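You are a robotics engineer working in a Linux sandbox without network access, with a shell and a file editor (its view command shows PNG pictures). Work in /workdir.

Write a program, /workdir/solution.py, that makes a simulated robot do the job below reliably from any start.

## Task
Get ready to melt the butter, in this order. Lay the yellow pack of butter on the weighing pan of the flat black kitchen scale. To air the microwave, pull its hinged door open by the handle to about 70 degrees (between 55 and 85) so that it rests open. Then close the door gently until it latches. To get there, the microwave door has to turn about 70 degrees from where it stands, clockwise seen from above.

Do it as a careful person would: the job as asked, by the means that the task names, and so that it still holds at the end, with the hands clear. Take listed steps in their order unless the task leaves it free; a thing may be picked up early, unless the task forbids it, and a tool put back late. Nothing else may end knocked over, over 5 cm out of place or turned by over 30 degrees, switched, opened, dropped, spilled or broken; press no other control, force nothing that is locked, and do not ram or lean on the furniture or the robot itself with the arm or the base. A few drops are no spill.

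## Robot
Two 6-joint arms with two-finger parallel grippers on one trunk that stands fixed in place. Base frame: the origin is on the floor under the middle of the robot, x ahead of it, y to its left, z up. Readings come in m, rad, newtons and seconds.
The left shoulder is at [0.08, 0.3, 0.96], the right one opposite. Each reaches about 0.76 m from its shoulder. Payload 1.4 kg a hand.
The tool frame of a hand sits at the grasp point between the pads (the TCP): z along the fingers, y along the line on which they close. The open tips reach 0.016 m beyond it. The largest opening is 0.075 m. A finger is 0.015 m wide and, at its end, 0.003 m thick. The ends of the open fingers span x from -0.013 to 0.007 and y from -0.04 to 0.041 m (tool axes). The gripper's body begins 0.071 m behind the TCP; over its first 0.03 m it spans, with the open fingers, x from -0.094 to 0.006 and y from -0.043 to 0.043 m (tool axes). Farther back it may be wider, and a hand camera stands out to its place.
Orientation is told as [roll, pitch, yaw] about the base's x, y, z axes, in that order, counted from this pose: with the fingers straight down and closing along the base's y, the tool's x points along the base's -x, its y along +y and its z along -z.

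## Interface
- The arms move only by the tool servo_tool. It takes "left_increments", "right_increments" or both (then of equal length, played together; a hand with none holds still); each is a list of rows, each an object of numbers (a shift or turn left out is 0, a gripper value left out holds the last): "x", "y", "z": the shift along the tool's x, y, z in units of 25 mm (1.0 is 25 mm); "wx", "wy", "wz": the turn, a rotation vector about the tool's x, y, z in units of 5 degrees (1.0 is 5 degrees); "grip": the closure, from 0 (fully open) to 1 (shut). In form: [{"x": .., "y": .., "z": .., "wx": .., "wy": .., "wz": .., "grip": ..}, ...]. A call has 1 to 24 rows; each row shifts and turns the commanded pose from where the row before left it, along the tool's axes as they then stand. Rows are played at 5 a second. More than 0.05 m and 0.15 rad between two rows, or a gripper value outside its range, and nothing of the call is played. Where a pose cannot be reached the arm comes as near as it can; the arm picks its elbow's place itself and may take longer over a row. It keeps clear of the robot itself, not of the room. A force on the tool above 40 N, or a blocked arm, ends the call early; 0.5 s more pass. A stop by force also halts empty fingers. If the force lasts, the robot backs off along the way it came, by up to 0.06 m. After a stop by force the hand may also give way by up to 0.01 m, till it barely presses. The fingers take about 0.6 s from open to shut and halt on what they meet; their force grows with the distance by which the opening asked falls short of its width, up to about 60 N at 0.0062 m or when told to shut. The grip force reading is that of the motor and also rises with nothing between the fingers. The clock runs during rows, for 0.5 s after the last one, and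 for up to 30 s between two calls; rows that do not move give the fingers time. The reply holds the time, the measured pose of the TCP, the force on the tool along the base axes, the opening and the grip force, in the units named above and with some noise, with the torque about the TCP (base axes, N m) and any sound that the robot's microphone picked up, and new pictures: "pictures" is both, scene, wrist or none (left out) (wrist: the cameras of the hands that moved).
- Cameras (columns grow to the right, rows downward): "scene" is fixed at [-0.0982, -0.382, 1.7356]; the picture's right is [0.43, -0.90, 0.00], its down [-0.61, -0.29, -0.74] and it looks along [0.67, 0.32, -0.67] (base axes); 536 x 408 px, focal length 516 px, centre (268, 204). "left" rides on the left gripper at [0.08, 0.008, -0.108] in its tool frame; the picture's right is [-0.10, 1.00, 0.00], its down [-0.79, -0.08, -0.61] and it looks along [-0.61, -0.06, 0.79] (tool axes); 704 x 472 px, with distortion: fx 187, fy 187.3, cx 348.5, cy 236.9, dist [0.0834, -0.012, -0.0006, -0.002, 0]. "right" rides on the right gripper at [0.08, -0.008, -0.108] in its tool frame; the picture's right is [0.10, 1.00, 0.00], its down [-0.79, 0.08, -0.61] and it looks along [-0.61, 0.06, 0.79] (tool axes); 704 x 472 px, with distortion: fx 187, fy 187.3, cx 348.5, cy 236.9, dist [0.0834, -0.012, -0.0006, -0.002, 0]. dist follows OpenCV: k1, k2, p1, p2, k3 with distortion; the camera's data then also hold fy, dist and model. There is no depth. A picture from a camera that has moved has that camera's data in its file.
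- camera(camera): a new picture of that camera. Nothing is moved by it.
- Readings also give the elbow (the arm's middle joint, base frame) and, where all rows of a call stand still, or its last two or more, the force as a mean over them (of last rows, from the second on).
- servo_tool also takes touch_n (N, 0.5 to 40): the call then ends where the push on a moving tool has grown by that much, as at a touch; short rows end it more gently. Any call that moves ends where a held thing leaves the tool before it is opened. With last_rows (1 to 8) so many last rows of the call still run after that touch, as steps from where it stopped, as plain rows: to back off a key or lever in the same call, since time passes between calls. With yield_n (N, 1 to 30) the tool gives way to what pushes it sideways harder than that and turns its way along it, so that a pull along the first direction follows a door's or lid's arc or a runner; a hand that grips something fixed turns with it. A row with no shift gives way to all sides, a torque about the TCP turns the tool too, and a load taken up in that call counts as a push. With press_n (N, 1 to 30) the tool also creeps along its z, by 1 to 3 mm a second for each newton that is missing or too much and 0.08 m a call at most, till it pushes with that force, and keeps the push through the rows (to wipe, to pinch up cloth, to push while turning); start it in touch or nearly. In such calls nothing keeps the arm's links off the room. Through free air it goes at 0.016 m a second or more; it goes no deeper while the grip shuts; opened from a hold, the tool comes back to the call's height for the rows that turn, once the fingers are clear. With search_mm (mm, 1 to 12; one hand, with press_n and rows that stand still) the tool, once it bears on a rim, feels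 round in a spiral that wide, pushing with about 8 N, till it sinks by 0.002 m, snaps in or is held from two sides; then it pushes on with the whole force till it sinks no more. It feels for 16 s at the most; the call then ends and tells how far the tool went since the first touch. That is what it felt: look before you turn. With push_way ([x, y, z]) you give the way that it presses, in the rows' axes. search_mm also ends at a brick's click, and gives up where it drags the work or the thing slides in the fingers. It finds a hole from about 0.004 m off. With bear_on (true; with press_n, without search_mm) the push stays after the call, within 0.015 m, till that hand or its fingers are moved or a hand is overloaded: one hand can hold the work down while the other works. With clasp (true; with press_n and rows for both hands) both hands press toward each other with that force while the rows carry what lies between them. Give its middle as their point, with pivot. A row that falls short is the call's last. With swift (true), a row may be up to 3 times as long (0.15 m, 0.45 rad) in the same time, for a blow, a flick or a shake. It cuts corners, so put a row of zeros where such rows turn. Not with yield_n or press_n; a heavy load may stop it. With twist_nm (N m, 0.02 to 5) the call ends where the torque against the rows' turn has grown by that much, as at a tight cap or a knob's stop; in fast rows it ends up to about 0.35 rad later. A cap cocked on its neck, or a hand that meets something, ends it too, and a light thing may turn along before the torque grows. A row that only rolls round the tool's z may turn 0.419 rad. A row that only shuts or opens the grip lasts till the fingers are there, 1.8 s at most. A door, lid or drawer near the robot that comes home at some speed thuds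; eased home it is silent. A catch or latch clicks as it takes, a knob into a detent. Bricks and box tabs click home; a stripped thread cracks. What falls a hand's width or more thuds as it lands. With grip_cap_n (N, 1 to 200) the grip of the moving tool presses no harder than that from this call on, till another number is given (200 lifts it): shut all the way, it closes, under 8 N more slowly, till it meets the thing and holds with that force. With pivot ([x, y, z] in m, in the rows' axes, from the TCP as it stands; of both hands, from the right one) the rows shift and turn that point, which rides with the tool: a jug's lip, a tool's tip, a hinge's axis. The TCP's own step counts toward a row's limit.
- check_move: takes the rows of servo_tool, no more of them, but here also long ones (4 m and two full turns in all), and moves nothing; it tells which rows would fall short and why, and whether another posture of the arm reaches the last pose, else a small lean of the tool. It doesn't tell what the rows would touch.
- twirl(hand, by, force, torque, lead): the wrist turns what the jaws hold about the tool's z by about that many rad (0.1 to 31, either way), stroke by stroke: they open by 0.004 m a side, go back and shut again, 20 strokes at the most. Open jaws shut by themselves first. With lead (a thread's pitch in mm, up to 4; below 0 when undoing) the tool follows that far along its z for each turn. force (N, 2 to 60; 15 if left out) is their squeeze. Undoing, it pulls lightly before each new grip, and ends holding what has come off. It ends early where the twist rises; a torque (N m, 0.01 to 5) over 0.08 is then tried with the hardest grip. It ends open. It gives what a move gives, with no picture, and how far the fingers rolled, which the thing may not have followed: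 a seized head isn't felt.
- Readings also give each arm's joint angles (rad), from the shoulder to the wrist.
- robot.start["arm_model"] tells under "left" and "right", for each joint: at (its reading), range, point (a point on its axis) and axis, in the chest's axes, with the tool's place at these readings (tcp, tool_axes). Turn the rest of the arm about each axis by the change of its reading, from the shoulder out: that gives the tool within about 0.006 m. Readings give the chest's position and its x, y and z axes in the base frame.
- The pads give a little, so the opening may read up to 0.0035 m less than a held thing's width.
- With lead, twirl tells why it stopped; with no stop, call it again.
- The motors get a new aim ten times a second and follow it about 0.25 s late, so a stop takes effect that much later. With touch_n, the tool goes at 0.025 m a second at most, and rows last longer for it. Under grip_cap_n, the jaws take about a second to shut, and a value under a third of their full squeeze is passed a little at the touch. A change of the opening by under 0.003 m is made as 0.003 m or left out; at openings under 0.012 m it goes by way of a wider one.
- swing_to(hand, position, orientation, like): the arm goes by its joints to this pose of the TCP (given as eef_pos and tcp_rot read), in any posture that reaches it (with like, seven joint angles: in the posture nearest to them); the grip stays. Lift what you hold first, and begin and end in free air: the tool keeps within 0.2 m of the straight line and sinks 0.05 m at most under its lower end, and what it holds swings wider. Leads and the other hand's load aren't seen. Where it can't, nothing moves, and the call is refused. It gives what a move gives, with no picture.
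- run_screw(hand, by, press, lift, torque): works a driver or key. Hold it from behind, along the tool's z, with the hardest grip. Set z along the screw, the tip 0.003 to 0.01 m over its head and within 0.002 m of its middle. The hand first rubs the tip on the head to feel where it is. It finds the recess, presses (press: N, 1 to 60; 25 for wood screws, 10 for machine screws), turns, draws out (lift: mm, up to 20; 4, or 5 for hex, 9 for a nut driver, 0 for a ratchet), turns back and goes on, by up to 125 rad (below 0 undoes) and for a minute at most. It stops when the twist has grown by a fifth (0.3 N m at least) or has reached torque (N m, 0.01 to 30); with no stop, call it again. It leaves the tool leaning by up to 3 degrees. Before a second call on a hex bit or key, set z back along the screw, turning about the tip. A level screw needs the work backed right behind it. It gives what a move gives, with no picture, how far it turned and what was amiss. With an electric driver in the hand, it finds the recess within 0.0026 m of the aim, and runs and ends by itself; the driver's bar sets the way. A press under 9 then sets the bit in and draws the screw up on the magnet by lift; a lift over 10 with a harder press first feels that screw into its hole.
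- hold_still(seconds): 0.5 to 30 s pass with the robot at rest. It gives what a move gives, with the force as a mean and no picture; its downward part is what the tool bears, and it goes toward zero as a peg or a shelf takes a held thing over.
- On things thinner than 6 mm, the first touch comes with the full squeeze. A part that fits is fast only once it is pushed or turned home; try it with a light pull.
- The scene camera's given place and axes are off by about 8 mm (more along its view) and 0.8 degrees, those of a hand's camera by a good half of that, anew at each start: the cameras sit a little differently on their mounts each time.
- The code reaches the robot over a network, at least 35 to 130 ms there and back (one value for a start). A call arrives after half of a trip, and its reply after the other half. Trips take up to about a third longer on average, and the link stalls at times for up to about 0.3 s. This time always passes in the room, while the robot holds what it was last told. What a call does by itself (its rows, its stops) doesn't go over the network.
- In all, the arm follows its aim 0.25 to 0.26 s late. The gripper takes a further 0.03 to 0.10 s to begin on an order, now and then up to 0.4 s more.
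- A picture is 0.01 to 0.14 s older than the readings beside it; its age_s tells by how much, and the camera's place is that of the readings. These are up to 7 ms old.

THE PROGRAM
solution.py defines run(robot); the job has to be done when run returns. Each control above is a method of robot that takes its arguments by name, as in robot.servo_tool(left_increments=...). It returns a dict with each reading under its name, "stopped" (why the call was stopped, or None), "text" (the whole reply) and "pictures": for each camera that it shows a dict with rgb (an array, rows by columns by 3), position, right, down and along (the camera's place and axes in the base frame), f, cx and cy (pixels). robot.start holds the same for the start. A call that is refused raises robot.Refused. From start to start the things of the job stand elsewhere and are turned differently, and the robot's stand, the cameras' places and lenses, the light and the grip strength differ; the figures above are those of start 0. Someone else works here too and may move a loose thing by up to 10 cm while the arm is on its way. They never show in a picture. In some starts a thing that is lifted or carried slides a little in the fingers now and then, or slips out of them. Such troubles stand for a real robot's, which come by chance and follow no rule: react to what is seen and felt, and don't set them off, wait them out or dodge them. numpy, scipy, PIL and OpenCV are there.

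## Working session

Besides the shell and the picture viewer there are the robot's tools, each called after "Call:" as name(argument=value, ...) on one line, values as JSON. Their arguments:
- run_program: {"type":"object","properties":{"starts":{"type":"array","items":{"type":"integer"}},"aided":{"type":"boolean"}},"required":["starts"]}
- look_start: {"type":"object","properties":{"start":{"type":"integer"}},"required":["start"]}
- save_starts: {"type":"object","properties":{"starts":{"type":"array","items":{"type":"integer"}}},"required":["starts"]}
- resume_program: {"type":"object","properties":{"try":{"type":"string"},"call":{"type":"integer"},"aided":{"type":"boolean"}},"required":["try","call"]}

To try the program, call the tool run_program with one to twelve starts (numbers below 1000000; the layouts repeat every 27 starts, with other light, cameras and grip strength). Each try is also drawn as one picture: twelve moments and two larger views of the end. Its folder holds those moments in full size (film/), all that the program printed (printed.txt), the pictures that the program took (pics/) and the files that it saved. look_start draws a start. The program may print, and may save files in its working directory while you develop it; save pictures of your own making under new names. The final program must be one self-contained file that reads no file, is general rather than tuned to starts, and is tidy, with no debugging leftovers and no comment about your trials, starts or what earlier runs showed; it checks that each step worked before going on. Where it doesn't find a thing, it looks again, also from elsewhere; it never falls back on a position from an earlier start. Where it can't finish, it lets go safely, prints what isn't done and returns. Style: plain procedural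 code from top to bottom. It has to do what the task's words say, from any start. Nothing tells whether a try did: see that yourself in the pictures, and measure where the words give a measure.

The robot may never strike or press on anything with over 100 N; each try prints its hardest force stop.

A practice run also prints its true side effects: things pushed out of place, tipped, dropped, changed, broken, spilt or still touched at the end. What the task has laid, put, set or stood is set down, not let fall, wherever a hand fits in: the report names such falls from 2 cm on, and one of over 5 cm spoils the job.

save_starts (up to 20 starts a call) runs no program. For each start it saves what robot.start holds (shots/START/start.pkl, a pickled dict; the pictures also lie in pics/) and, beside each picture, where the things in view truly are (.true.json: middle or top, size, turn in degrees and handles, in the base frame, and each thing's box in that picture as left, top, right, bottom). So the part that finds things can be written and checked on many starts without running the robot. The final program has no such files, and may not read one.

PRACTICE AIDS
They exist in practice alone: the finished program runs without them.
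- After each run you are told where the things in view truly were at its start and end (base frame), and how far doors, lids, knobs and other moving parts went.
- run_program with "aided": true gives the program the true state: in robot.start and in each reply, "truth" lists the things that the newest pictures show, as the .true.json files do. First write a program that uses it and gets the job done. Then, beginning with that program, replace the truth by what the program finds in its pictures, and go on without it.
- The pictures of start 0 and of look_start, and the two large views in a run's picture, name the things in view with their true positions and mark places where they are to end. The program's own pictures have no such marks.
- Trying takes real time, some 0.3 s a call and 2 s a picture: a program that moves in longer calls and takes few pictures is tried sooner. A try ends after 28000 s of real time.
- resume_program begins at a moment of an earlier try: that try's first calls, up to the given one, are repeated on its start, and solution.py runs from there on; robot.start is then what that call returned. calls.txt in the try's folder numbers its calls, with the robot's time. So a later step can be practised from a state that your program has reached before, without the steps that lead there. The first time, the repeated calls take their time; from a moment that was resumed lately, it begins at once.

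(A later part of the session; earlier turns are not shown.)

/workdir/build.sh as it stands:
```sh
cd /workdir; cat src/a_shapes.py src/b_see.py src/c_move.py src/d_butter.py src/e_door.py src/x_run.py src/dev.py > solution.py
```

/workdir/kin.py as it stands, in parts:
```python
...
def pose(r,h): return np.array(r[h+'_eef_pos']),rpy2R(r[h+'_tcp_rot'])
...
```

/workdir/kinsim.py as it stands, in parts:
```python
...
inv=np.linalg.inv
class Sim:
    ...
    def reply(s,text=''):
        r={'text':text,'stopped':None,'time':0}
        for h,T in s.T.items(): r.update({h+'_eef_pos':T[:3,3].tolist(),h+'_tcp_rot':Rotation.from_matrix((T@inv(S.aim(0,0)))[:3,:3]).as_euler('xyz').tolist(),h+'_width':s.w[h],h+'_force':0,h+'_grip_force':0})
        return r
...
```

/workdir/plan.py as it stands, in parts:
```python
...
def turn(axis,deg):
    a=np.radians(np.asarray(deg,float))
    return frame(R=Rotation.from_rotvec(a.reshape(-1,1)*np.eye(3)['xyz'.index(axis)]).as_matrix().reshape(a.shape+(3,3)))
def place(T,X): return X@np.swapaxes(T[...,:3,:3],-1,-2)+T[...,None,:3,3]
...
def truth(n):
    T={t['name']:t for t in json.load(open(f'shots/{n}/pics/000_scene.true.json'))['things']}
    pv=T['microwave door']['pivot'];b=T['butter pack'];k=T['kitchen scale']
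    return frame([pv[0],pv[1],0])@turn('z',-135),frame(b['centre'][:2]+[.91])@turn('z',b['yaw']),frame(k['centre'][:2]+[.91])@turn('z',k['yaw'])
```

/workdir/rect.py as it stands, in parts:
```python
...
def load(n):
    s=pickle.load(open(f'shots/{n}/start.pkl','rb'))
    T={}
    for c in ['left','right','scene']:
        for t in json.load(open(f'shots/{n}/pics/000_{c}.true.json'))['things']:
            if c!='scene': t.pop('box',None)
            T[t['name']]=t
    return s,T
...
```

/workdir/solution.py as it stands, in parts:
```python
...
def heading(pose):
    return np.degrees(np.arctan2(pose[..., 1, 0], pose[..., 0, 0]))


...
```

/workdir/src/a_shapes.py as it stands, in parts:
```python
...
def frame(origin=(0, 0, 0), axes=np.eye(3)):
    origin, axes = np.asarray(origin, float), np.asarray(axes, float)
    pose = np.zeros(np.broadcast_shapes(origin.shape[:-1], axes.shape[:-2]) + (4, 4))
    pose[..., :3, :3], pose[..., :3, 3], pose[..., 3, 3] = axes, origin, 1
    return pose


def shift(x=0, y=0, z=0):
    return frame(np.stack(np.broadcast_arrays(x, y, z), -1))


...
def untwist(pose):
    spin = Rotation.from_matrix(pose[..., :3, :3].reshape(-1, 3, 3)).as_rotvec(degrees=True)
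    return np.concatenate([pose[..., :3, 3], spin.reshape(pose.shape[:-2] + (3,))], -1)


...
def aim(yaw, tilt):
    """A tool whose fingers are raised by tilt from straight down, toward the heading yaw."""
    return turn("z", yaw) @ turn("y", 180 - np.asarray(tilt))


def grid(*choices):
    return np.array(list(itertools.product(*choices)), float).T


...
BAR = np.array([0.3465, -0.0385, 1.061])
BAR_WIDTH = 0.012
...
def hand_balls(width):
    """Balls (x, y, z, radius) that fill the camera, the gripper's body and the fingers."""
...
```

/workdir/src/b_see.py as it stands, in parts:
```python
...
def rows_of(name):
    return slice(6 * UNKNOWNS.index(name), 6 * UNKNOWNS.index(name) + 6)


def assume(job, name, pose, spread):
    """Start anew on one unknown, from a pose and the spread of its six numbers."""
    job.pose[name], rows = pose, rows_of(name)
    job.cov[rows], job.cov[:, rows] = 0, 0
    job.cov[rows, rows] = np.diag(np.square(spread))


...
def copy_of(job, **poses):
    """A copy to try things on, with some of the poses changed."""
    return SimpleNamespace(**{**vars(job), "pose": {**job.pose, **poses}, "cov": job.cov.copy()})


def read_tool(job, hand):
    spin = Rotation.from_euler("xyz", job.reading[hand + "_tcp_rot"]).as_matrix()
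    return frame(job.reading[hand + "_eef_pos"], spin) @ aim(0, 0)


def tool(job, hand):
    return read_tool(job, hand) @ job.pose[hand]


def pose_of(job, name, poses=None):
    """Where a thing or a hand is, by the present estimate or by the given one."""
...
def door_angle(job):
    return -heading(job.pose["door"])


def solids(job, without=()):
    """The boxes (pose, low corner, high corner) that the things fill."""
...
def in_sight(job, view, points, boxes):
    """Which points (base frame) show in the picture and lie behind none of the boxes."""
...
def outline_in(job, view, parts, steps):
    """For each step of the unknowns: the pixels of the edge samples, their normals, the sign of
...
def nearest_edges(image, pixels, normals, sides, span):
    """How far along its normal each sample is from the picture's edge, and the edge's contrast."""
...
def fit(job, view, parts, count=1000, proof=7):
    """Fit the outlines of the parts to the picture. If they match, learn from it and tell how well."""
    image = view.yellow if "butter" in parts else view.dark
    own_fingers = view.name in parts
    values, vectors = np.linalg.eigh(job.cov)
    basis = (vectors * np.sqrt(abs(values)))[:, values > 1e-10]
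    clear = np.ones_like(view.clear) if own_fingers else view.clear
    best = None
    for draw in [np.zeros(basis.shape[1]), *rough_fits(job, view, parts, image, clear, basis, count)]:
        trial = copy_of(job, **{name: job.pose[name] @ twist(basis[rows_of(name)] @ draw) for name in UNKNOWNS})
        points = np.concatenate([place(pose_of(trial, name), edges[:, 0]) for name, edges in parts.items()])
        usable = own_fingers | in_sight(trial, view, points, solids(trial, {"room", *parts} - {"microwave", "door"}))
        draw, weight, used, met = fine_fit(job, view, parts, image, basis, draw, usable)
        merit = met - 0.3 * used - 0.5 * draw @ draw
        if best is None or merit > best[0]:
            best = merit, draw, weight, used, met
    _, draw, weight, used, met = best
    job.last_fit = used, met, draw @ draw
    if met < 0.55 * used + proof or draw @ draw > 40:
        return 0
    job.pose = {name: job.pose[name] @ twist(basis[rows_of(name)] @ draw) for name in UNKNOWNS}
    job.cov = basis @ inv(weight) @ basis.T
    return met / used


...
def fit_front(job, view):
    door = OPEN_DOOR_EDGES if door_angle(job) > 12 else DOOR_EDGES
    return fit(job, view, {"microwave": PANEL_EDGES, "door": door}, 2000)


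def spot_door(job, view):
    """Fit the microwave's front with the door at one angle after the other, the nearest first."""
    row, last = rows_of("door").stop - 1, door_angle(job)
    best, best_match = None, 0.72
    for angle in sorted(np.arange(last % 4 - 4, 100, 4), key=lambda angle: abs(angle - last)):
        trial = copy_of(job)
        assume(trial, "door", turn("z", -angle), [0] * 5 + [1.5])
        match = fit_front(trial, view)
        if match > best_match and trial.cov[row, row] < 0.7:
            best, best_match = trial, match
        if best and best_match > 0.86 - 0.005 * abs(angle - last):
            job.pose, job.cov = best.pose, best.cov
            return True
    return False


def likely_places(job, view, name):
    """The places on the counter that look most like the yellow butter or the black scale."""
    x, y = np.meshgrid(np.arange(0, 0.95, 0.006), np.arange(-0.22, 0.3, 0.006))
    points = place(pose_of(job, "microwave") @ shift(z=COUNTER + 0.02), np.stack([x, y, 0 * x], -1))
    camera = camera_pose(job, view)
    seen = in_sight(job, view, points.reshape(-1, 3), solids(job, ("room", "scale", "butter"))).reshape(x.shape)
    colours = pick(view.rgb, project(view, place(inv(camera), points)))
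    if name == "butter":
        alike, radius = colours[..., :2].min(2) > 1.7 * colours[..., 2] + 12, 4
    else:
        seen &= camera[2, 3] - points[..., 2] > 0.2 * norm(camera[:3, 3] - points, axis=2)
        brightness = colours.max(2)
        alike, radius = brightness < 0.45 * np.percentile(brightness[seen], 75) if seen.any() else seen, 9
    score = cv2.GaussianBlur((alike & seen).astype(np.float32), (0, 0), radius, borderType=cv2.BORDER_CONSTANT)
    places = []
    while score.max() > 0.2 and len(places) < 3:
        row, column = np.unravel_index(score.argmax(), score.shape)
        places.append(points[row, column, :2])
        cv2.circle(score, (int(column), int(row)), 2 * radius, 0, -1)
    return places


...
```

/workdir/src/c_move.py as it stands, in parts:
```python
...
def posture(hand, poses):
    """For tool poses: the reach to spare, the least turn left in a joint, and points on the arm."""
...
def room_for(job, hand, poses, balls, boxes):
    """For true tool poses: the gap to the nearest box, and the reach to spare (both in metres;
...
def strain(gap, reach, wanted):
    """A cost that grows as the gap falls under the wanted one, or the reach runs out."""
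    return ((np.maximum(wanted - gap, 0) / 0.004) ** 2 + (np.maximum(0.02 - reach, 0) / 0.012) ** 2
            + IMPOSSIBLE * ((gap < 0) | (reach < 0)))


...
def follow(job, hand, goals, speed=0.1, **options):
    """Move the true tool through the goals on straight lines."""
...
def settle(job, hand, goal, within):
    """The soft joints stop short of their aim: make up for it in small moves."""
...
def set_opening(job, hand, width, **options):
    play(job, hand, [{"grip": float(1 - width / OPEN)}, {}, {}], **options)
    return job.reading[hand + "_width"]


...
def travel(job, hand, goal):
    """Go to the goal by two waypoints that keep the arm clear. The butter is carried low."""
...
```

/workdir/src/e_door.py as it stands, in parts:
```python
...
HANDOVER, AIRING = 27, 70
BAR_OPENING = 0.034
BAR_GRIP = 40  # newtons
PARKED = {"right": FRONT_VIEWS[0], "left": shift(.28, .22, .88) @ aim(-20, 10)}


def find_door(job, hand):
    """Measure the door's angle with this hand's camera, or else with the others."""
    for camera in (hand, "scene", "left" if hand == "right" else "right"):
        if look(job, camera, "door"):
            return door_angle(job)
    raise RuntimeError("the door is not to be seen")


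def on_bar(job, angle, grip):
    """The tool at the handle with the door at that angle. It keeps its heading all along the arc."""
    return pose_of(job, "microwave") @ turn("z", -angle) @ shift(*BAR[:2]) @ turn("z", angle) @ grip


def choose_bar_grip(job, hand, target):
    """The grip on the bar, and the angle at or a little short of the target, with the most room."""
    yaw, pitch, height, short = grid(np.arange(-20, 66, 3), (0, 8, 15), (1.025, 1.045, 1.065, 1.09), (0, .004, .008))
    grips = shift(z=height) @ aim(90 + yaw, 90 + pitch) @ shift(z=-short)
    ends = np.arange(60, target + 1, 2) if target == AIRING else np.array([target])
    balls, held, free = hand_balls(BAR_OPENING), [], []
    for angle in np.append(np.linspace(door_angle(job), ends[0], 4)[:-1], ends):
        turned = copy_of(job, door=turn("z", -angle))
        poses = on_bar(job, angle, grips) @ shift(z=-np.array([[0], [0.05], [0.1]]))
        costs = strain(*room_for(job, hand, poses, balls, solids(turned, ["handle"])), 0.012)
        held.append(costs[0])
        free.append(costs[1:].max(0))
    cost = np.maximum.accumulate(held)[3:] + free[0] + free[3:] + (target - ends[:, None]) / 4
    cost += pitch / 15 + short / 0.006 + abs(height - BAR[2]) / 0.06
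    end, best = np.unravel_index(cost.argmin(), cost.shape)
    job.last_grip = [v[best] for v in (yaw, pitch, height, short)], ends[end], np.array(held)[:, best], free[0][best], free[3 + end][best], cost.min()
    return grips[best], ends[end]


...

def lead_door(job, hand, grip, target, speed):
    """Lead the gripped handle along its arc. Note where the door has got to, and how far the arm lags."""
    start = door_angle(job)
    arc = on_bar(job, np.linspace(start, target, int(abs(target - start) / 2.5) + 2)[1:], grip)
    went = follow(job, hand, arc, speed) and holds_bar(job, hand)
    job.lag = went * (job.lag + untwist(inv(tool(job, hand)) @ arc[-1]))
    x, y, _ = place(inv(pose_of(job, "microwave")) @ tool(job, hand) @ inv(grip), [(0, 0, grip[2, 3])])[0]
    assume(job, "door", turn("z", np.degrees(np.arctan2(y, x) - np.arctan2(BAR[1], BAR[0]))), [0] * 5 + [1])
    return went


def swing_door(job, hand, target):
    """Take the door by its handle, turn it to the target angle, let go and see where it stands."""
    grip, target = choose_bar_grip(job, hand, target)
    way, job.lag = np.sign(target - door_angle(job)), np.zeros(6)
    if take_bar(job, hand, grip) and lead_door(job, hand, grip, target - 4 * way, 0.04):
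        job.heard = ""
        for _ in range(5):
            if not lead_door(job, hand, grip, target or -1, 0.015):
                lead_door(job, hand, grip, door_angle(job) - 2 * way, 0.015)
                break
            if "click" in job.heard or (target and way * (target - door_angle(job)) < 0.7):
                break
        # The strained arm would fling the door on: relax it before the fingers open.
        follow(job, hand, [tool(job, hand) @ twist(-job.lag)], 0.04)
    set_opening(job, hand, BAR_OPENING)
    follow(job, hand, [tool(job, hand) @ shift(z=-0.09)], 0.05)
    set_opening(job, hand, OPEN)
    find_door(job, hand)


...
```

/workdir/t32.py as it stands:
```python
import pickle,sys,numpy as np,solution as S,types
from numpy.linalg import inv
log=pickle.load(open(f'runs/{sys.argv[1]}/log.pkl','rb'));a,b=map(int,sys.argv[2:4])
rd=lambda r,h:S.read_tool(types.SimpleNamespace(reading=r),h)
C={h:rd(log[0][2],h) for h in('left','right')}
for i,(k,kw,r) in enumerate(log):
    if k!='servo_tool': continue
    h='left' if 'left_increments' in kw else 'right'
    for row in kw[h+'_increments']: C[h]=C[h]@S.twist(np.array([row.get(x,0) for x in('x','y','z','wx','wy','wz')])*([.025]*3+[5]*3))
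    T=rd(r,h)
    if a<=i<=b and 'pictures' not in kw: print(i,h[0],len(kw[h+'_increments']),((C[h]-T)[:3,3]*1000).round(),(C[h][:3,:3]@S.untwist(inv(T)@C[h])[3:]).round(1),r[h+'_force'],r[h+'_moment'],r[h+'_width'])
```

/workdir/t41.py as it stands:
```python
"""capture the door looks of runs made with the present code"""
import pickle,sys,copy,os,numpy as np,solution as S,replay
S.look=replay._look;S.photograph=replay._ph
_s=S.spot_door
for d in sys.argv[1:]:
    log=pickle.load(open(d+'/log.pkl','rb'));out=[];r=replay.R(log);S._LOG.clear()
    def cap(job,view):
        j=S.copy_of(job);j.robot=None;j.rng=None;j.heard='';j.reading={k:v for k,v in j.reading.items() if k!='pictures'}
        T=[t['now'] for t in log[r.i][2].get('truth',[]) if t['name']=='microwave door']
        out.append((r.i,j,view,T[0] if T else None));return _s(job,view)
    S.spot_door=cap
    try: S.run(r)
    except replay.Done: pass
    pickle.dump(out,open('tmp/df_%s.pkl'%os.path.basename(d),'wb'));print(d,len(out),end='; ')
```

```bash
cd /workdir && python3 - <<'E'
import pickle,numpy as np
log=pickle.load(open('runs/015_start76/log.pkl','rb'))
for i in (40,41,42,43,44,54,55,56,129,130,131,133,134,135,136,137,141,142,143,147,148):
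    k,kw,r=log[i];print(i,r['right_joint angles'],r['right_tcp_rot'],r['right_elbow'],r['right_moment'])
for i in (41,129,134,136,141,147):
    t=log[i][2]['text'];print(i,[l for l in t.split('\n') if not l.startswith(('time','left','right','chest'))])
from plan import truth
import solution as S
M=truth(22)[0];print(M[:2,3],S.heading(M))
for a in (0,27,30.7): print(a,S.place(M@S.turn('z',-a),[S.BAR])[0])
print([ (t['name'],list(t.keys())) for t in log[127][2]['truth']])
E
python3 t32.py 015_start76 38 62 2>&1 | cut -c1-140 | tail -26
```

```text
40 [0.206, 0.934, 0.0, 1.065, -0.545, 1.628, 0.026] [2.866, -1.45, -2.716] [0.287, -0.2519, 1.117] [-0.04, -0.02, -0.02]
41 [0.204, 1.306, 0.0, 0.351, -0.162, 1.628, 0.026] [2.764, -1.487, -2.616] [0.329, -0.2442, 1.0291] [-0.05, 0.03, 0.01]
42 [0.204, 1.297, 0.0, 0.291, -0.187, 1.634, 0.031] [2.902, -1.396, -2.759] [0.3279, -0.2451, 1.0321] [-0.01, -0.14, -0.02]
43 [0.204, 1.309, 0.0, 0.283, -0.171, 1.634, 0.031] [2.88, -1.416, -2.735] [0.3291, -0.2442, 1.0279] [-0.01, -0.09, -0.04]
44 [0.208, 0.763, 0.0, 1.431, -0.737, 1.634, 0.031] [2.817, -1.451, -2.67] [0.2579, -0.2581, 1.151] [-0.05, 0.05, 0.01]
54 [0.206, 1.299, 0.0, 0.394, -0.328, 1.628, 0.023] [2.976, -1.361, -2.826] [0.3281, -0.244, 1.0308] [-0.02, 0.11, -0.05]
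55 [0.204, 1.307, 0.0, 0.3, -0.323, 1.628, 0.023] [3.006, -1.281, -2.855] [0.3289, -0.2442, 1.0288] [0.05, -0.08, 0.01]
56 [0.204, 1.293, 0.0, 0.414, -0.358, 1.628, 0.024] [2.978, -1.346, -2.827] [0.3279, -0.245, 1.032] [0.0, 0.0, -0.02]
129 [0.515, 1.342, 0.0, 0.283, -0.173, 1.974, -0.026] [2.95, -1.459, -2.84] [0.3011, -0.1639, 1.0201] [-0.07, 0.05, -0.04]
130 [0.513, 1.304, 0.0, 0.286, -0.216, 1.97, -0.026] [2.864, -1.38, -2.754] [0.299, -0.1649, 1.03] [0.05, -0.07, -0.03]
131 [0.511, 1.347, 0.0, 0.269, -0.182, 1.969, -0.019] [2.885, -1.442, -2.773] [0.302, -0.164, 1.018] [0.07, -0.1, -0.04]
133 [0.51, 1.354, 0.0, 0.257, -0.166, 1.967, -0.024] [2.93, -1.452, -2.819] [0.302, -0.1642, 1.0171] [0.12, -0.17, 0.05]
134 [0.469, 1.363, 0.0, 0.213, -0.157, 1.878, -0.005] [2.873, -1.423, -2.71] [0.3079, -0.1739, 1.0139] [0.07, -0.37, -0.04]
135 [0.469, 1.401, 0.0, 0.195, -0.117, 1.876, -0.007] [2.902, -1.48, -2.738] [0.3099, -0.173, 1.0048] [-0.05, 0.09, -0.04]
136 [0.471, 1.442, 0.0, 0.18, -0.065, 1.881, -0.01] [-2.698, -1.555, 2.858] [0.311, -0.1721, 0.9939] [-0.14, 0.14, 0.0]
137 [0.471, 1.442, 0.0, 0.18, -0.063, 1.878, -0.012] [-2.428, -1.557, 2.59] [0.311, -0.1721, 0.9939] [-0.1, 0.15, -0.05]
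141 [0.471, 1.41, 0.0, 0.218, -0.105, 1.878, -0.017] [-3.063, -1.527, -3.056] [0.3099, -0.1719, 1.0021] [-0.04, -0.09, 0.0]
142 [0.471, 1.412, 0.0, 0.257, -0.122, 1.887, -0.026] [-2.476, -1.541, 2.632] [0.3102, -0.1729, 1.0019] [-0.18, 0.17, -0.05]
143 [0.473, 1.428, 0.0, 0.229, -0.117, 1.888, -0.03] [-2.54, -1.534, 2.695] [0.31, -0.1723, 0.998] [-0.04, -0.01, -0.03]
147 [0.476, 1.456, 0.0, 0.182, -0.094, 1.895, -0.04] [-2.321, -1.531, 2.473] [0.311, -0.1711, 0.9899] [-0.35, 0.1, 0.13]
148 [0.478, 1.454, 0.0, 0.182, -0.098, 1.923, -0.042] [-2.377, -1.527, 2.501] [0.3109, -0.1699, 0.991] [-0.21, 0.05, 0.0]
41 []
129 []
134 ['stops so far: 1, the hardest at 40 N', 'stopped in row 12 (right hand): the force on the tool passed its limit at 40 N (the readings are from after the stop); the commanded pose is now the measured one']
136 ['stops so far: 1, the hardest at 40 N']
141 ['stops so far: 2, the hardest at 40 N', 'stopped in row 6 (right hand): the arm was blocked (hand on something outside); the commanded pose is now the measured one']
147 ['stops so far: 3, the hardest at 40 N']
[1.085 0.064] -135.0
0 [ 0.8128 -0.1538  1.061 ]
27 [ 0.7436 -0.0065  1.061 ]
30.7 [0.7397 0.0157 1.061 ]
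[('butter pack', ['name', 'centre', 'size', 'yaw', 'tilt', 'foot_top_z']), ('kitchen scale pan', ['name', 'top', 'size', 'yaw']), ('microwave door', ['name', 'centre', 'handles', 'moves', 'axis', 'pivot', 'now', 'shut_open']), ('microwave time dial', ['name', 'centre', 'handles', 'moves', 'axis', 'pivot', 'now', 'shut_open']), ('oven temperature dial', ['name', 'centre', 'handles', 'moves', 'axis', 'pivot', 'now', 'shut_open']), ('microwave stop button', ['name', 'centre', 'handles', 'moves', 'axis', 'now', 'shut_open']), ('microwave start button', ['name', 'centre', 'handles', 'moves', 'axis', 'now', 'shut_open']), ('kitchen scale', ['name', 'centre', 'size', 'yaw', 'tilt', 'foot_top_z'])]
38 r 1 [-6.  2. -6.] [-0.5 -2.7  0.5] [1.2, 0.4, 0.7] [-0.03, 0.06, 0.04] 0.0349
40 r 3 [-6.  2. -6.] [-0.5 -2.7  0.6] [-4.9, -1.3, 0.2] [-0.04, -0.02, -0.02] 0.0349
41 r 5 [-7.  2. 14.] [ 0.  -5.   0.6] [-5.3, -1.0, -0.1] [-0.05, 0.03, 0.01] 0.0349
42 r 3 [ -6.   3. -11.] [-0.8 -2.1  0.9] [-4.0, -0.7, 2.2] [-0.01, -0.14, -0.02] 0.0349
43 r 3 [-7.  3. -2.] [-0.6 -3.3  0.8] [-2.8, -0.3, 1.7] [-0.01, -0.09, -0.04] 0.0349
44 r 9 [-9.  0. 14.] [-0.2 -5.3  0.7] [7.9, 2.1, -1.5] [-0.05, 0.05, 0.01] 0.0349
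45 r 3 [-9.  0. 15.] [-0.1 -5.3  0.7] [-0.2, -0.2, -0.2] [0.03, -0.02, 0.01] 0.0749
47 r 3 [-10.   2.  11.] [-0.4 -5.2  0.7] [5.8, 2.1, 0.5] [0.0, 0.13, -0.04] 0.0749
49 r 3 [-9.  2.  9.] [-0.5 -4.6  1. ] [3.7, 1.2, -0.6] [0.02, -0.02, 0.01] 0.0349
50 r 6 [-5.  3.  2.] [-0.8 -3.3  1.1] [-13.6, -2.0, -0.9] [0.04, -0.1, 0.06] 0.0349
51 r 2 [-6.  2.  2.] [-0.6 -3.5  0.9] [-14.6, -3.7, 0.2] [0.04, -0.09, -0.01] 0.0349
53 r 3 [-6.  3.  2.] [-0.7 -3.5  1. ] [-8.2, -1.2, 0.3] [0.07, -0.06, -0.03] 0.0349
54 r 5 [-9.  2. 21.] [-0.1 -5.5  1. ] [5.1, 1.6, 0.5] [-0.02, 0.11, -0.05] 0.0349
55 r 3 [-7.  2. -2.] [-0.6 -2.9  0.9] [-4.9, -1.3, 1.4] [0.05, -0.08, 0.01] 0.0349
56 r 3 [-8.  1. 14.] [-0.3 -4.1  0.8] [8.7, 2.5, -2.2] [0.0, 0.0, -0.02] 0.0349
57 r 2 [-10.   0.  19.] [-0.3 -5.   0.7] [-1.3, 0.0, -1.0] [0.01, -0.05, -0.03] 0.0349
58 r 1 [-10.   1.  16.] [-0.5 -4.7  1.1] [7.5, 0.6, -1.3] [0.02, 0.09, 0.03] 0.0349
59 r 1 [-10.  -0.  19.] [-0.4 -4.8  0.7] [-4.3, -0.4, -0.9] [0.02, -0.08, -0.01] 0.0349
60 r 3 [-9.  2. 18.] [-0.4 -4.8  0.9] [2.4, 1.2, 1.4] [-0.05, 0.0, -0.04] 0.0118
61 r 20 [-16.  17.  14.] [-0.2 -5.7  4.4] [-11.9, -7.3, -2.7] [0.03, -0.15, -0.19] 0.0118
62 r 15 [-18.  19.  14.] [ 0.1 -6.1  4.1] [-0.3, -1.6, -0.7] [0.13, 0.06, -0.26] 0.0118
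```

```bash
cd /workdir && cat > t43.py <<'E'
"""overlay of the door's outline on captured door looks: t43.py run i1 i2 ..."""
import pickle,sys,numpy as np,cv2,solution as S
D={i:(j,v,t) for i,j,v,t in pickle.load(open('tmp/df_%s.pkl'%sys.argv[1],'rb'))}
print({i:(v.name,t) for i,(j,v,t) in D.items()})
tiles=[]
for i in map(int,sys.argv[2:]):
    j,v,t=D[i];j.rng=np.random.default_rng(0)
    S.assume(j,'door',S.turn('z',-abs(t)),[0]*5+[1.5]);m=S.fit_front(j,v)
    parts={'microwave':S.PANEL_EDGES,'door':S.OPEN_DOOR_EDGES}
    px,n,s,sh=[a[0] for a in S.outline_in(j,v,parts,np.zeros((1,54)))]
    pts=np.concatenate([S.place(S.pose_of(j,k),e[:,0]) for k,e in parts.items()])
    u=S.in_sight(j,v,pts,S.solids(j,{'room'}))*sh
    off,c=S.nearest_edges(v.dark,px,n,s,2)
    im=cv2.resize(np.clip(v.rgb,0,255).astype(np.uint8)[:,:,::-1],None,fx=2,fy=2,interpolation=cv2.INTER_CUBIC)
    for p,uu,o,cc in zip(px,u,off,c):
        if uu>0: cv2.circle(im,tuple(((p+.5)*2).round().astype(int).tolist()),2,(0,255,0) if cc>.08 and abs(o)<1.4 else (0,0,255),-1 if uu>.5 else 1)
    print(i,t,m,S.door_angle(j),S.untwist(j.pose[v.name]).round(4));tiles.append(im[:800,330:1080])
cv2.imwrite('tmp/ov.png',np.hstack(tiles))
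E
python3 t43.py 015_start76 67 127 2>&1 | cut -c1-700
```

```text
{35: ('right', 0.0), 39: ('right', 0.0), 46: ('right', 0.0), 48: ('right', 0.0), 52: ('right', 0.0), 67: ('right', 26.1), 70: ('left', 26.1), 74: ('left', 26.1), 85: ('left', 68.9), 87: ('left', 68.9), 89: ('left', 68.9), 94: ('left', 68.9), 105: ('left', 27.1), 109: ('right', 27.1), 113: ('right', 27.1), 119: ('right', 30.7), 123: ('right', 30.7), 127: ('right', 30.7), 138: ('right', 24.7), 139: ('scene', 24.7), 145: ('right', 24.0), 151: ('right', 22.2), 157: ('right', 22.8), 163: ('right', 21.9)}
67 26.1 0.8072289156626506 26.1611090652441 [-0.0076  0.0021 -0.0115 -2.8805 -0.072  -0.9399]
127 30.7 0.7916666666666666 29.800400491983613 [-0.005  -0.0002 -0.0154 -3.842  -0.286  -1.3587]
```

View /workdir/tmp/ov.png

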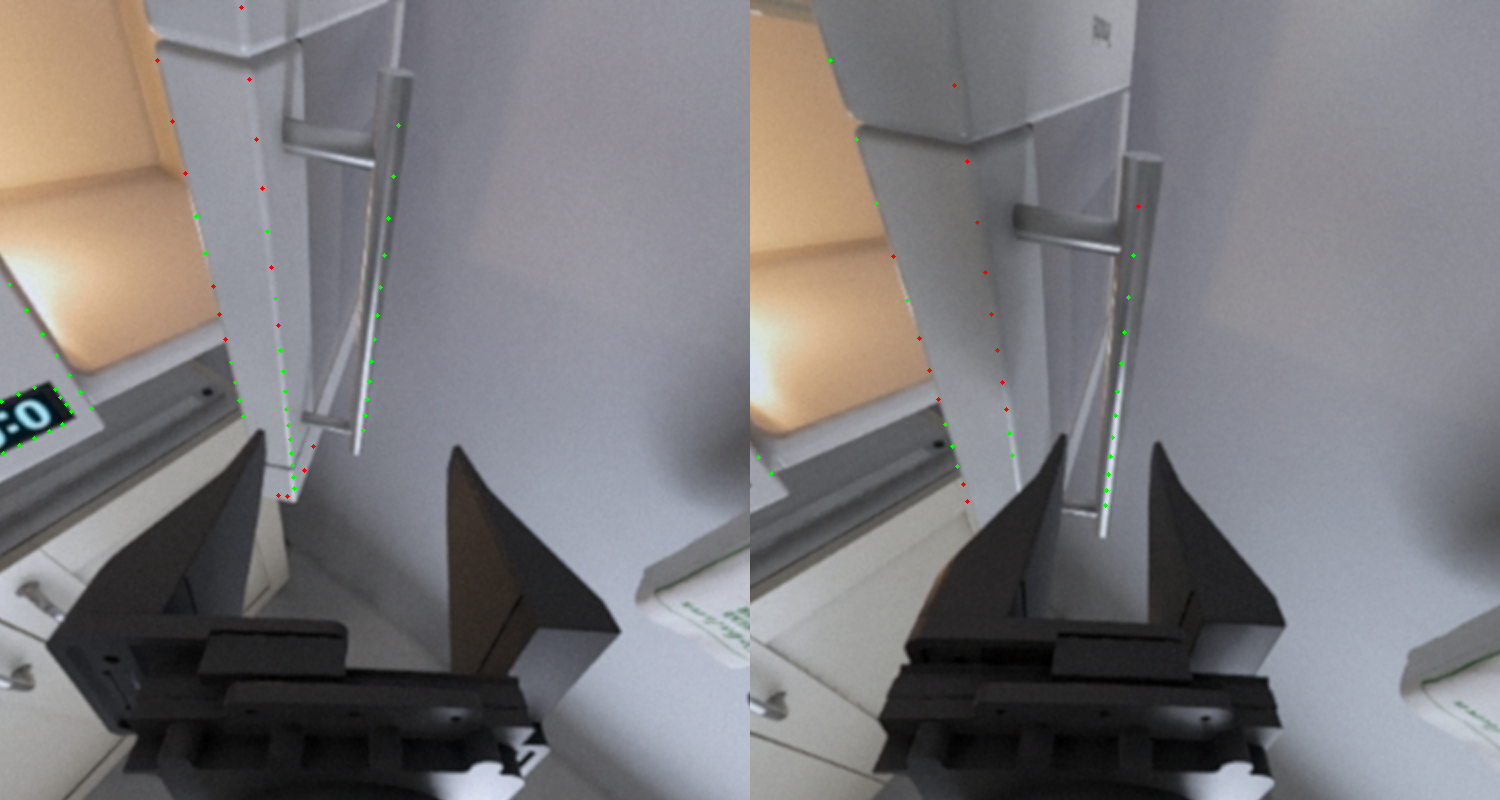

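```bash
cd /workdir && (python3 t41.py runs/015_start79 runs/015_start71 runs/015_start74 >/tmp/a.txt 2>&1 & python3 t41.py runs/015_start75 runs/015_start80 runs/015_start54 >/tmp/b.txt 2>&1; wait); cut -c1-300 /tmp/a.txt /tmp/b.txt; ls -la tmp/df_*; cat replay.py
```

```text
Done: the butter is on the scale, and the microwave is aired and latched.
runs/015_start79 13; Done: the butter is on the scale, and the microwave is aired and latched.
runs/015_start71 13; Done: the butter is on the scale, and the microwave is aired and latched.
runs/015_start74 13; 
Done: the butter is on the scale, and the microwave is aired and latched.
runs/015_start75 13; Done: the butter is on the scale, and the microwave is aired and latched.
runs/015_start80 13; Done: the butter is on the scale, and the microwave is aired and latched.
runs/015_start54 13; 
-rw-r--r-- 1 agent agent  91104736 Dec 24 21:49 tmp/df_015_start54.pkl
-rw-r--r-- 1 agent agent  91103547 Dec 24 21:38 tmp/df_015_start69.pkl
-rw-r--r-- 1 agent agent  91104873 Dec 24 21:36 tmp/df_015_start70.pkl
-rw-r--r-- 1 agent agent  91105369 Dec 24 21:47 tmp/df_015_start71.pkl
-rw-r--r-- 1 agent agent  91105845 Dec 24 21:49 tmp/df_015_start74.pkl
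-rw-r--r-- 1 agent agent  91107556 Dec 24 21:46 tmp/df_015_start75.pkl
-rw-r--r-- 1 agent agent 165796365 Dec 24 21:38 tmp/df_015_start76.pkl
-rw-r--r-- 1 agent agent  91104061 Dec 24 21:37 tmp/df_015_start77.pkl
-rw-r--r-- 1 agent agent  91101465 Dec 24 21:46 tmp/df_015_start79.pkl
-rw-r--r-- 1 agent agent  91104107 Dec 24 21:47 tmp/df_015_start80.pkl
"""replay a logged run through the present solution.py (open loop); overlays go to tmp/ov_*.png"""
import pickle,sys,importlib,time,os,glob
import numpy as np,cv2
import solution as S
class Done(Exception): pass
class R:
    class Refused(Exception): pass
    def __init__(s,log): s.log=log;s.i=0;s.start=log[0][2]
    def __getattr__(s,k):
        def g(**kw):
            s.i+=1
            if s.i>=len(s.log): raise Done()
            return s.log[s.i][2]
        return g
_ph=S.photograph;_look=S.look;last={}
def ph(job,c):
    v=_ph(job,c);last['v']=v;last['i']=len(S._LOG)-1;return v
def look(job,c,*n,**k):
    ok=_look(job,c,*n,**k);v=last['v'];K=2
    im=cv2.resize(np.clip(v.rgb[...,::-1],0,255).astype(np.uint8),None,fx=K,fy=K,interpolation=cv2.INTER_CUBIC)
    for name,E in {**{"microwave":S.PANEL_EDGES,"door":S.OPEN_DOOR_EDGES},**S.OUTLINES,**({v.name:S.finger_edges(v.name)} if v.name!="scene" and job.reading[v.name+"_width"]>.07 else {})}.items():
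        if name in job.found or name==v.name:
            px,_,_,sh=S.outline_in(job,v,{name:E},np.zeros((1,len(job.cov))))
            for p in px[0][sh[0]>0]:
                if abs(p).max()<3000: cv2.circle(im,tuple((((p+.5)*K-.5)*16).astype(int).tolist()),20,(0,0,255),-1,cv2.LINE_AA,4)
    if v.name!='scene': im=im[::-1,::-1].copy()
    cv2.imwrite('tmp/ov_%s_%03d.png'%(last['d'],last['i']),im)
    return ok
S.photograph=ph;S.look=look
if __name__=='__main__':
    for d in sys.argv[1:]:
        S._DBG.clear();S._LOG.clear();print(d);last['d']=os.path.basename(d.rstrip('/'))
        try: S.run(R(pickle.load(open(d+'/log.pkl','rb'))))
        except Done: pass
        finally: print('\n'.join(S._DBG))
```

```bash
cd /workdir && cat > t44.py <<'E'
"""door looks: first fit near the true angle, and the best alias; t44.py variant runs..."""
import pickle,sys,numpy as np,solution as S
var=sys.argv[1]
_sol=S.solids
if 'h' in var: S.solids=lambda job,without=():_sol(job,{*without,'handle'})
for r in sys.argv[2:]:
    o=[]
    for i,j,v,t in pickle.load(open('tmp/df_015_start%s.pkl'%r,'rb')):
        if t is None or abs(t)<5 or (r=='76' and i>127) or (v.name=='left' and 'l' not in var): continue
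        j.rng=np.random.default_rng(0);res=[]
        for d in (0,-7,7):
            k=S.copy_of(j);S.assume(k,'door',S.turn('z',-t-d),[0]*5+[1.5]);m=S.fit_front(k,v);res.append((m,S.door_angle(k)-t,k.last_fit[0],S.untwist(k.pose[v.name])[2]*1000))
        al=max([m for m,e,u,z in res if abs(e)>2.5],default=0)
        o.append('%s%d:%.2f/%d %+.1f z%.0f%s'%(v.name[0],t,res[0][0],res[0][2],res[0][1],res[0][3],' AL%.2f'%al if al else ''))
    print(r,' | '.join(o),flush=True)
E
(python3 t44.py x 76 70 77 69 79 71 74 75 80 54 >/tmp/a.txt 2>&1 & python3 t44.py h 76 70 77 69 79 71 74 75 80 54 >/tmp/b.txt 2>&1; wait); cat /tmp/a.txt; echo; cat /tmp/b.txt
```

```text
76 r26:0.81/83 +0.1 z-11 AL0.66 | r27:0.79/91 -0.1 z-12 AL0.69 | r27:0.73/83 -0.4 z-7 AL0.75 | r30:0.85/89 -0.4 z-14 AL0.74 | r30:0.86/83 -0.3 z-15 AL0.67 | r30:0.79/72 -0.9 z-15 AL0.75
70 r27:0.96/200 +0.0 z2 AL0.78 | r26:0.94/203 +0.0 z7 AL0.75 | r26:0.92/179 -0.1 z4 AL0.76
77 r26:0.92/195 -0.0 z1 AL0.76 | r27:0.92/199 -0.0 z1 AL0.76 | r27:0.93/180 -0.1 z-1 AL0.76
69 r27:0.89/198 +0.1 z-2 | r26:0.88/199 -0.2 z2 | r26:0.92/176 -0.1 z-0 AL0.74
79 r26:0.87/199 -0.1 z-0 AL0.66 | r27:0.84/202 -0.2 z4 | r27:0.89/177 -0.1 z1 AL0.73
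71 r25:0.94/201 +0.0 z-1 AL0.70 | r29:0.96/203 +0.1 z-0 AL0.69 | r29:0.98/170 +0.0 z-2 AL0.74
74 r26:0.89/195 +0.0 z-2 AL0.62 | r27:0.87/198 +0.1 z0 AL0.59 | r27:0.93/167 -0.0 z-1 AL0.72
75 r27:0.93/199 -0.1 z0 AL0.75 | r28:0.90/199 -0.1 z-3 AL0.66 | r28:0.92/172 -0.1 z-5 AL0.72
80 r26:0.85/194 -0.0 z-2 AL0.65 | r27:0.90/200 -0.1 z-1 | r27:0.94/179 -0.1 z-3 AL0.69
54 r25:0.91/195 +0.0 z-4 AL0.70 | r27:0.90/199 +0.0 z-4 AL0.69 | r27:0.93/169 -0.1 z-6 AL0.70

76 r26:0.75/92 +0.2 z-6 | r27:0.80/102 +0.1 z-5 | r27:0.73/94 -0.4 z-7 AL0.68 | r30:0.81/100 -0.1 z-7 AL0.64 | r30:0.83/94 -0.3 z-15 | r30:0.70/81 -0.6 z-13 AL0.68
70 r27:0.94/216 +0.0 z2 AL0.72 | r26:0.90/219 +0.0 z7 AL0.70 | r26:0.85/195 -0.1 z4 AL0.69
77 r26:0.88/210 -0.0 z1 AL0.71 | r27:0.87/215 -0.0 z1 AL0.69 | r27:0.87/196 -0.1 z-1 AL0.69
69 r27:0.88/205 +0.1 z-2 | r26:0.87/214 -0.1 z2 | r26:0.90/195 -0.1 z-0 AL0.68
79 r26:0.84/215 -0.0 z-0 AL0.61 | r27:0.86/218 -0.1 z4 | r27:0.86/193 -0.2 z1 AL0.66
71 r25:0.92/217 +0.0 z-1 AL0.64 | r29:0.95/220 +0.1 z-0 AL0.65 | r29:0.95/188 +0.0 z-2 AL0.70
74 r26:0.84/211 +0.0 z-2 | r27:0.84/215 +0.1 z0 | r27:0.90/184 +0.0 z-1 AL0.68
75 r27:0.88/215 -0.1 z0 AL0.68 | r28:0.89/216 -0.1 z-3 AL0.61 | r28:0.91/190 -0.1 z-5 AL0.68
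80 r26:0.84/211 -0.0 z-2 AL0.61 | r27:0.84/218 -0.1 z-1 | r27:0.87/197 -0.1 z-3 AL0.65
54 r25:0.89/211 +0.1 z-4 AL0.62 | r27:0.90/215 +0.0 z-4 AL0.63 | r27:0.92/185 -0.1 z-6 AL0.65
```

```bash
cd /workdir && cat > t45.py <<'E'
import numpy as np,solution as S,kinsim
def world(n):
    s=kinsim.Sim(n,0,0);s.err={h:np.eye(4) for h in s.err};s.B=s.K@S.shift(*S.PAN);job=s.world();job.reading=s.reply();return job
yaw,pitch,height=S.grid(np.arange(-20,66,3),np.arange(0,25,3),np.arange(1.025,1.11,.01))
G=S.shift(z=height)@S.aim(90+yaw,90+pitch)
out=[]
for n in range(27):
    job=world(n);g,r=S.room_for(job,'right',S.on_bar(job,0,G),S.hand_balls(.034),S.solids(job,['handle']))
    out.append((round(1000*np.where(g>.012,r,-1).max()),n))
print(sorted(out))
job=world(22);g,r=S.room_for(job,'right',S.on_bar(job,0,G),S.hand_balls(.034),S.solids(job,['handle']))
for w in (.005,.01,.012,.014,.016):
    k=np.argmax(np.where(g>w,r,-1));print(w,'reach %.1f gap %.0f'%(r[k]*1000,g[k]*1000),yaw[k],pitch[k],round(height[k],3))
for name,boxes in (('room',S.solids(job,['handle','microwave','door','scale','butter'])),('mw',S.solids(job,['handle','room','door','scale','butter'])),('door',S.solids(job,['handle','room','microwave','scale','butter'])),('scale',S.solids(job,['handle','room','microwave','door']))):
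    print(name)
    for p in (0,6,12,18):
        P=S.on_bar(job,0,S.shift(z=np.arange(1.025,1.11,.01))@S.aim(145,90+p))@S.shift(z=-.006)
        g,r=S.room_for(job,'right',P,S.hand_balls(.034),boxes);print('  p',p,(g*1000).round().astype(int),(r*1000).round().astype(int) if name=='room' else '')
E
python3 t45.py
```

```text
[(-2, 11), (-2, 22), (64, 3), (64, 10), (64, 24), (81, 16), (106, 12), (106, 14), (114, 7), (114, 23), (114, 25), (133, 0), (133, 2), (133, 4), (133, 5), (133, 6), (133, 17), (133, 19), (133, 21), (136, 8), (136, 9), (150, 1), (150, 13), (150, 15), (150, 18), (150, 20), (150, 26)]
0.005 reach 7.4 gap 9 55.0 15.0 1.055
0.01 reach 6.0 gap 11 52.0 18.0 1.065
0.012 reach -1.7 gap 12 43.0 9.0 1.055
0.014 reach -19.7 gap 14 28.0 18.0 1.065
0.016 reach -143.1 gap -50 -20.0 0.0 1.025
room
  p 0 [ 6 16 26 36 46 56 66 76 86] [  4   2  -1  -3  -6  -9 -12 -15 -19]
  p 6 [-6  4 14 24 34 44 54 64 74] [12 10  9  6  4  2 -1 -4 -7]
  p 12 [-18  -8   2  12  22  32  42  52  62] [16 15 14 12 10  8  6  4  1]
  p 18 [-28 -18  -8   2  12  22  32  42  52] [16 16 15 14 12 11  9  7  5]
mw
  p 0 [10 10 10 10 10 10 10 12 18] 
  p 6 [11 10 10 10 10 10 10 10 15] 
  p 12 [12 11 11 10 10 10 10 10 12] 
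  p 18 [14 11 11 10 10 10 10 10 10] 
door
  p 0 [15 15 15 15 15 15 15 15 11] 
  p 6 [15 15 15 15 15 15 15 15 12] 
  p 12 [15 15 15 15 15 15 15 15 13] 
  p 18 [15 15 15 15 15 15 15 15 14] 
scale
  p 0 [ 69  70  73  77  81  86  92  99 105] 
  p 6 [ 73  73  75  77  80  84  89  95 101] 
  p 12 [80 80 80 81 83 86 90 94 99] 
  p 18 [ 78  85  87  88  89  91  93  97 101] 
```

```bash
cd /workdir && ls -d runs/*start{11,22,38,49,65,76} 2>/dev/null; python3 - <<'E'
import pickle,numpy as np,glob,types,solution as S
from scipy.spatial.transform import Rotation
for f in sorted(glob.glob('runs/01*/log.pkl')):
    n=int(f.split('start')[1].split('/')[0])
    if n%27 not in (11,22) or n==76: continue
    log=pickle.load(open(f,'rb'));print(f)
    for i,(k,kw,r) in enumerate(log):
        if k=='servo_tool' and 'right_increments' in kw and .008<r['right_width']<.014:
            T=S.read_tool(types.SimpleNamespace(reading=r),'right')
            print('  ',i,np.round(T[:3,3],4),'elbow',r['right_joint angles'][3],'spare %.1f'%(1000*S.posture('right',T[None])[0][0]),r['right_force'],'click' if 'click' in r['text'] else '','OUT' if 'out of reach' in r['text'] else '',r['stopped'] or '')
E
grep -h "bar grip right" runs/01*start{11,22,38,49,65}/dbg.txt 2>/dev/null | cut -c1-140
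```

```text
runs/004_start11
runs/005_start11
runs/006_start11
runs/009_start11
runs/010_start22
runs/015_start76
runs/010_start22/log.pkl
   39 [ 0.8121 -0.1554  1.0554] elbow 0.323 spare 0.6 [1.4, 0.6, 0.5]   
   40 [ 0.7526 -0.0491  1.0556] elbow 0.829 spare 22.3 [-7.8, -4.3, -2.9]   
   41 [ 0.74   -0.0063  1.0563] elbow 0.75 spare 16.9 [-11.3, -7.1, -3.5]   
   90 [ 0.7391 -0.0049  1.0617] elbow 0.749 spare 16.8 [-8.2, -3.4, -0.7]   
   91 [ 0.7923 -0.129   1.0608] elbow 0.696 spare 13.4 [-10.5, -2.5, 0.5]   
   92 [ 0.8123 -0.1556  1.0573] elbow 0.356 spare 1.0 [-7.2, -0.3, 0.9] click  
   bar grip right ([52.0, 8.0, 1.065, 0.008], 27, array([2.6232, 0.0229, 0.    , 0.2373]), 0.0, 0.0, 4.556537471271942)
   bar grip right ([52.0, 8.0, 1.065, 0.008], 0, array([0.2802, 0.    , 0.0008, 2.3515]), 0.0, 0.0, 4.284826089745511)
```

```bash
cd /workdir && python3 - <<'E'
import pickle,numpy as np,glob
log=pickle.load(open('runs/015_start76/log.pkl','rb'))
print([l for l in log[42][2]['text'].split('\n') if not l.startswith(('time','left_','right_','chest'))])
import collections
c=collections.Counter()
for f in sorted(glob.glob('runs/01[45]*/log.pkl')):
    for k,kw,r in pickle.load(open(f,'rb')):
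        for l in r.get('text','').split('\n'):
            if not l.startswith(('time','left_','right_','chest','stops so')): 
                import re;c[re.sub(r'[\d.]+','N',l)[:170]]+=1
for l,n in c.most_common(20): print(n,l)
E
grep -c "settle off" runs/015_*/dbg.txt | tr '\n' ' '
```

```text
['right hand out of reach, approached as far as the arm can: row 3 (row 3: the arm is stretched; short by 0.007 m and 0.017 rad)', "right joints allow a turn about the tool's z of: [1.92, -0.524]"]
1486 right joints allow a turn about the tool's z of: [N, -N]
872 left joints allow a turn about the tool's z of: [N, -N]
26 right joints allow a turn about the tool's z of: [N, N]
21 heard: click
5 stopped in row N (right hand): the arm was blocked (hand on something outside); the commanded pose is now the measured one
3 taken
2 right hand out of reach, approached as far as the arm can: row N (row N: the arm is stretched; short by N m and N rad)
1 the left forearm leant on something, up to N N
1 right hand out of reach, approached as far as the arm can: row N (row N: the arm can't take that pose from this posture; short by N m and N rad)
1 stopped in row N (right hand): the force on the tool passed its limit at N N (the readings are from after the stop); the commanded pose is now the measured one
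runs/015_start54/dbg.txt:10 runs/015_start69/dbg.txt:12 runs/015_start70/dbg.txt:22 runs/015_start71/dbg.txt:13 runs/015_start74/dbg.txt:14 runs/015_start75/dbg.txt:16 runs/015_start76/dbg.txt:26 runs/015_start77/dbg.txt:15 runs/015_start79/dbg.txt:16 runs/015_start80/dbg.txt:19 
```

```bash
cd /workdir && python3 kinsim.py 1 0 $(seq 0 26) > /tmp/kin_before.txt 2>&1 &
cd /workdir && sleep 5 && python3 - <<'E'
import re
p='src/e_door.py';s=open(p).read()
old=s[s.index('def choose_bar_grip'):s.index('def lead_door')]
new='''def drawn_back(poses, distance):
    """Tool poses moved back from the upright bar, on the level."""
    return frame(-distance * poses[..., :3, 2] * (1, 1, 0)) @ poses


def choose_bar_grip(job, hand, target):
    """The grip on the bar, and the angle at or a little short of the target, with the most room."""
    yaw, pitch, height, short = grid(np.arange(-20, 66, 3), (0, 6, 12, 18), (1.025, 1.045, 1.065, 1.09),
                                     (0, .004, .008))
    grips = shift(z=height) @ aim(90 + yaw, 90 + pitch) @ shift(z=-short)
    ends = np.arange(60, target + 1, 2) if target == AIRING else np.array([target])
    balls, held, free = hand_balls(BAR_OPENING), [], []
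    for angle in np.append(np.linspace(door_angle(job), ends[0], 4)[:-1], ends):
        turned, poses = copy_of(job, door=turn("z", -angle)), on_bar(job, angle, grips)
        stages = np.stack([poses, shift(z=-SAG) @ poses, drawn_back(poses, 0.05), drawn_back(poses, 0.1)])
        costs = strain(*room_for(job, hand, stages, balls, solids(turned, ["handle"])), 0.012)
        held.append(costs[0])
        free.append(np.maximum(costs[1:].max(0) - costs[0], 0))
    cost = np.maximum.accumulate(held)[3:] + free[0] + free[3:] + (target - ends[:, None]) / 4
    cost += pitch / 15 + short / 0.006 + abs(height - BAR[2]) / 0.06
    end, best = np.unravel_index(cost.argmin(), cost.shape)
    job.last_grip = [v[best] for v in (yaw, pitch, height, short)], ends[end], np.array(held)[:, best], free[0][best], free[3 + end][best], cost.min()
    return grips[best], ends[end]


def within_reach(job, hand, grip, target):
    """The grip, made shallower where the arm would else be stretched straight and might lock."""
    ends = on_bar(job, np.array([door_angle(job), target]), grip)
    spare = posture(hand, ends @ inv(job.pose[hand]))[0].min()
    return grip @ shift(z=min(0, spare - 0.005))


def holds_bar(job, hand):
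    return abs(job.reading[hand + "_width"] - BAR_WIDTH) < 0.005


def take_bar(job, hand, planned, target):
    """Come to the handle in stages, with a look before each. Gives the grip it is held in, or None."""
    if not travel(job, hand, drawn_back(on_bar(job, door_angle(job), planned), 0.1)):
        return None
    for back in (0.045, 0):
        angle = find_door(job, hand)
        grip = within_reach(job, hand, planned, target)
        goal = drawn_back(on_bar(job, angle, grip), back)
        set_opening(job, hand, BAR_OPENING)
        if not (follow(job, hand, [goal], 0.05) and settle(job, hand, goal, 0.003)):
            return None
    set_opening(job, hand, 0, grip_cap_n=BAR_GRIP)
    return grip if holds_bar(job, hand) else None


'''
s=s.replace(old,new)
old=s[s.index('    grip, target = choose_bar_grip(job, hand, target)'):s.index('        # The strained arm')]
new='''    planned, target = choose_bar_grip(job, hand, target)
    grip = take_bar(job, hand, planned, target)
    way, job.lag, job.heard = np.sign(target - door_angle(job)), np.zeros(6), ""
    if grip is not None and lead_door(job, hand, grip, target - 4 * way, 0.04):
        job.heard = ""
        for _ in range(5):
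            went = lead_door(job, hand, grip, target or -1, 0.015)
            if "click" in job.heard or (went and target and way * (target - door_angle(job)) < 0.7):
                break
            if not went:
                lead_door(job, hand, grip, door_angle(job) - 2 * way, 0.015)
                break
'''
s=s.replace(old,new)
s=s.replace("follow(job, hand, [tool(job, hand) @ shift(z=-0.09)], 0.05)","follow(job, hand, [drawn_back(tool(job, hand), 0.09)], 0.05)")
s=s.replace("BAR_GRIP = 40  # newtons\n","BAR_GRIP = 40  # newtons\nSAG = 0.012  # how far the outstretched arm may hang under its aim\n")
open(p,'w').write(s)
p='src/b_see.py';s=open(p).read()
s=s.replace('''        usable = own_fingers | in_sight(trial, view, points, solids(trial, {"room", *parts} - {"microwave", "door"}))
''','''        screens = solids(trial, {"room", "handle", *parts} - {"microwave", "door"})
        usable = own_fingers | in_sight(trial, view, points, screens)
''')
old=s[s.index('def spot_door'):s.index('def likely_places')]
new='''def spot_door(job, view):
    """Fit the microwave's front with the door at one angle after the other, the nearest first.
    Edge-on, the bar and the door's end look alike, so a door that has moved needs the better match."""
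    row, last = rows_of("door").stop - 1, door_angle(job)
    best, best_merit = None, 0.63
    for angle in sorted(np.arange(last % 4 - 4, 100, 4), key=lambda angle: abs(angle - last)):
        trial = copy_of(job)
        assume(trial, "door", turn("z", -angle), [0] * 5 + [1.5])
        merit = fit_front(trial, view) - min(0.09, 0.015 * abs(door_angle(trial) - last))
        if merit > best_merit and trial.cov[row, row] < 0.7:
            best, best_merit = trial, merit
        if best and best_merit > 0.8 - 0.006 * abs(angle - last):
            job.pose, job.cov = best.pose, best.cov
            return True
    return False


'''
s=s.replace(old,new);open(p,'w').write(s)
E
wait; cut -c1-150 /tmp/kin_before.txt | awk '{print $1,$2,$4,$(NF-8),$(NF-7),$(NF-6),$(NF-5),$(NF-4),$(NF-3),$(NF-2),$(NF-1)}' | head -3; cat /tmp/kin_before.txt | head -2
```

```text
0 Done 66 set_bur 18/104 swing_r 12/26 travell 15/97 swing_l 10/100
1 Done 62 set_bur 11/66 swing_r 12/22 travell -23/70 swing_l 10/91
2 Done 66 set_bur 11/124 swing_r 13/26 travell 13/93 swing_l 10/101
0 Done th 66 calls 66 find_mr 32/21 travelr 30/26 take_br 8/99 carry 15/103 set_bur 18/104 swing_r 12/26 travell 15/97 swing_l 10/100 17s
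1 Done th 62 calls 66 find_mr 71/21 travelr 44/22 take_br 11/56 carry 19/73 set_bur 11/66 swing_r 12/22 travell -23/70 swing_l 10/91 21s
```

```bash
cd /workdir && sh build.sh && (python3 kinsim.py 1 0 $(seq 0 13) > /tmp/k1.txt 2>&1 & python3 kinsim.py 1 0 $(seq 14 26) > /tmp/k2.txt 2>&1; wait); cat /tmp/k1.txt /tmp/k2.txt > /tmp/kin_after.txt
f(){ sed 's/calls.*travelr/tr/;s/take_br.*swing_r/sr/;s/travell/tl/;s/swing_l/sl/;s/ [0-9]*s$//' $1; }; paste <(f /tmp/kin_before.txt) <(f /tmp/kin_after.txt | cut -d' ' -f2-) | cut -c1-140
```

```text
Still running in the background as job /tmp/bash_jobs.1000/3f882733d73f (pid 6296).
```

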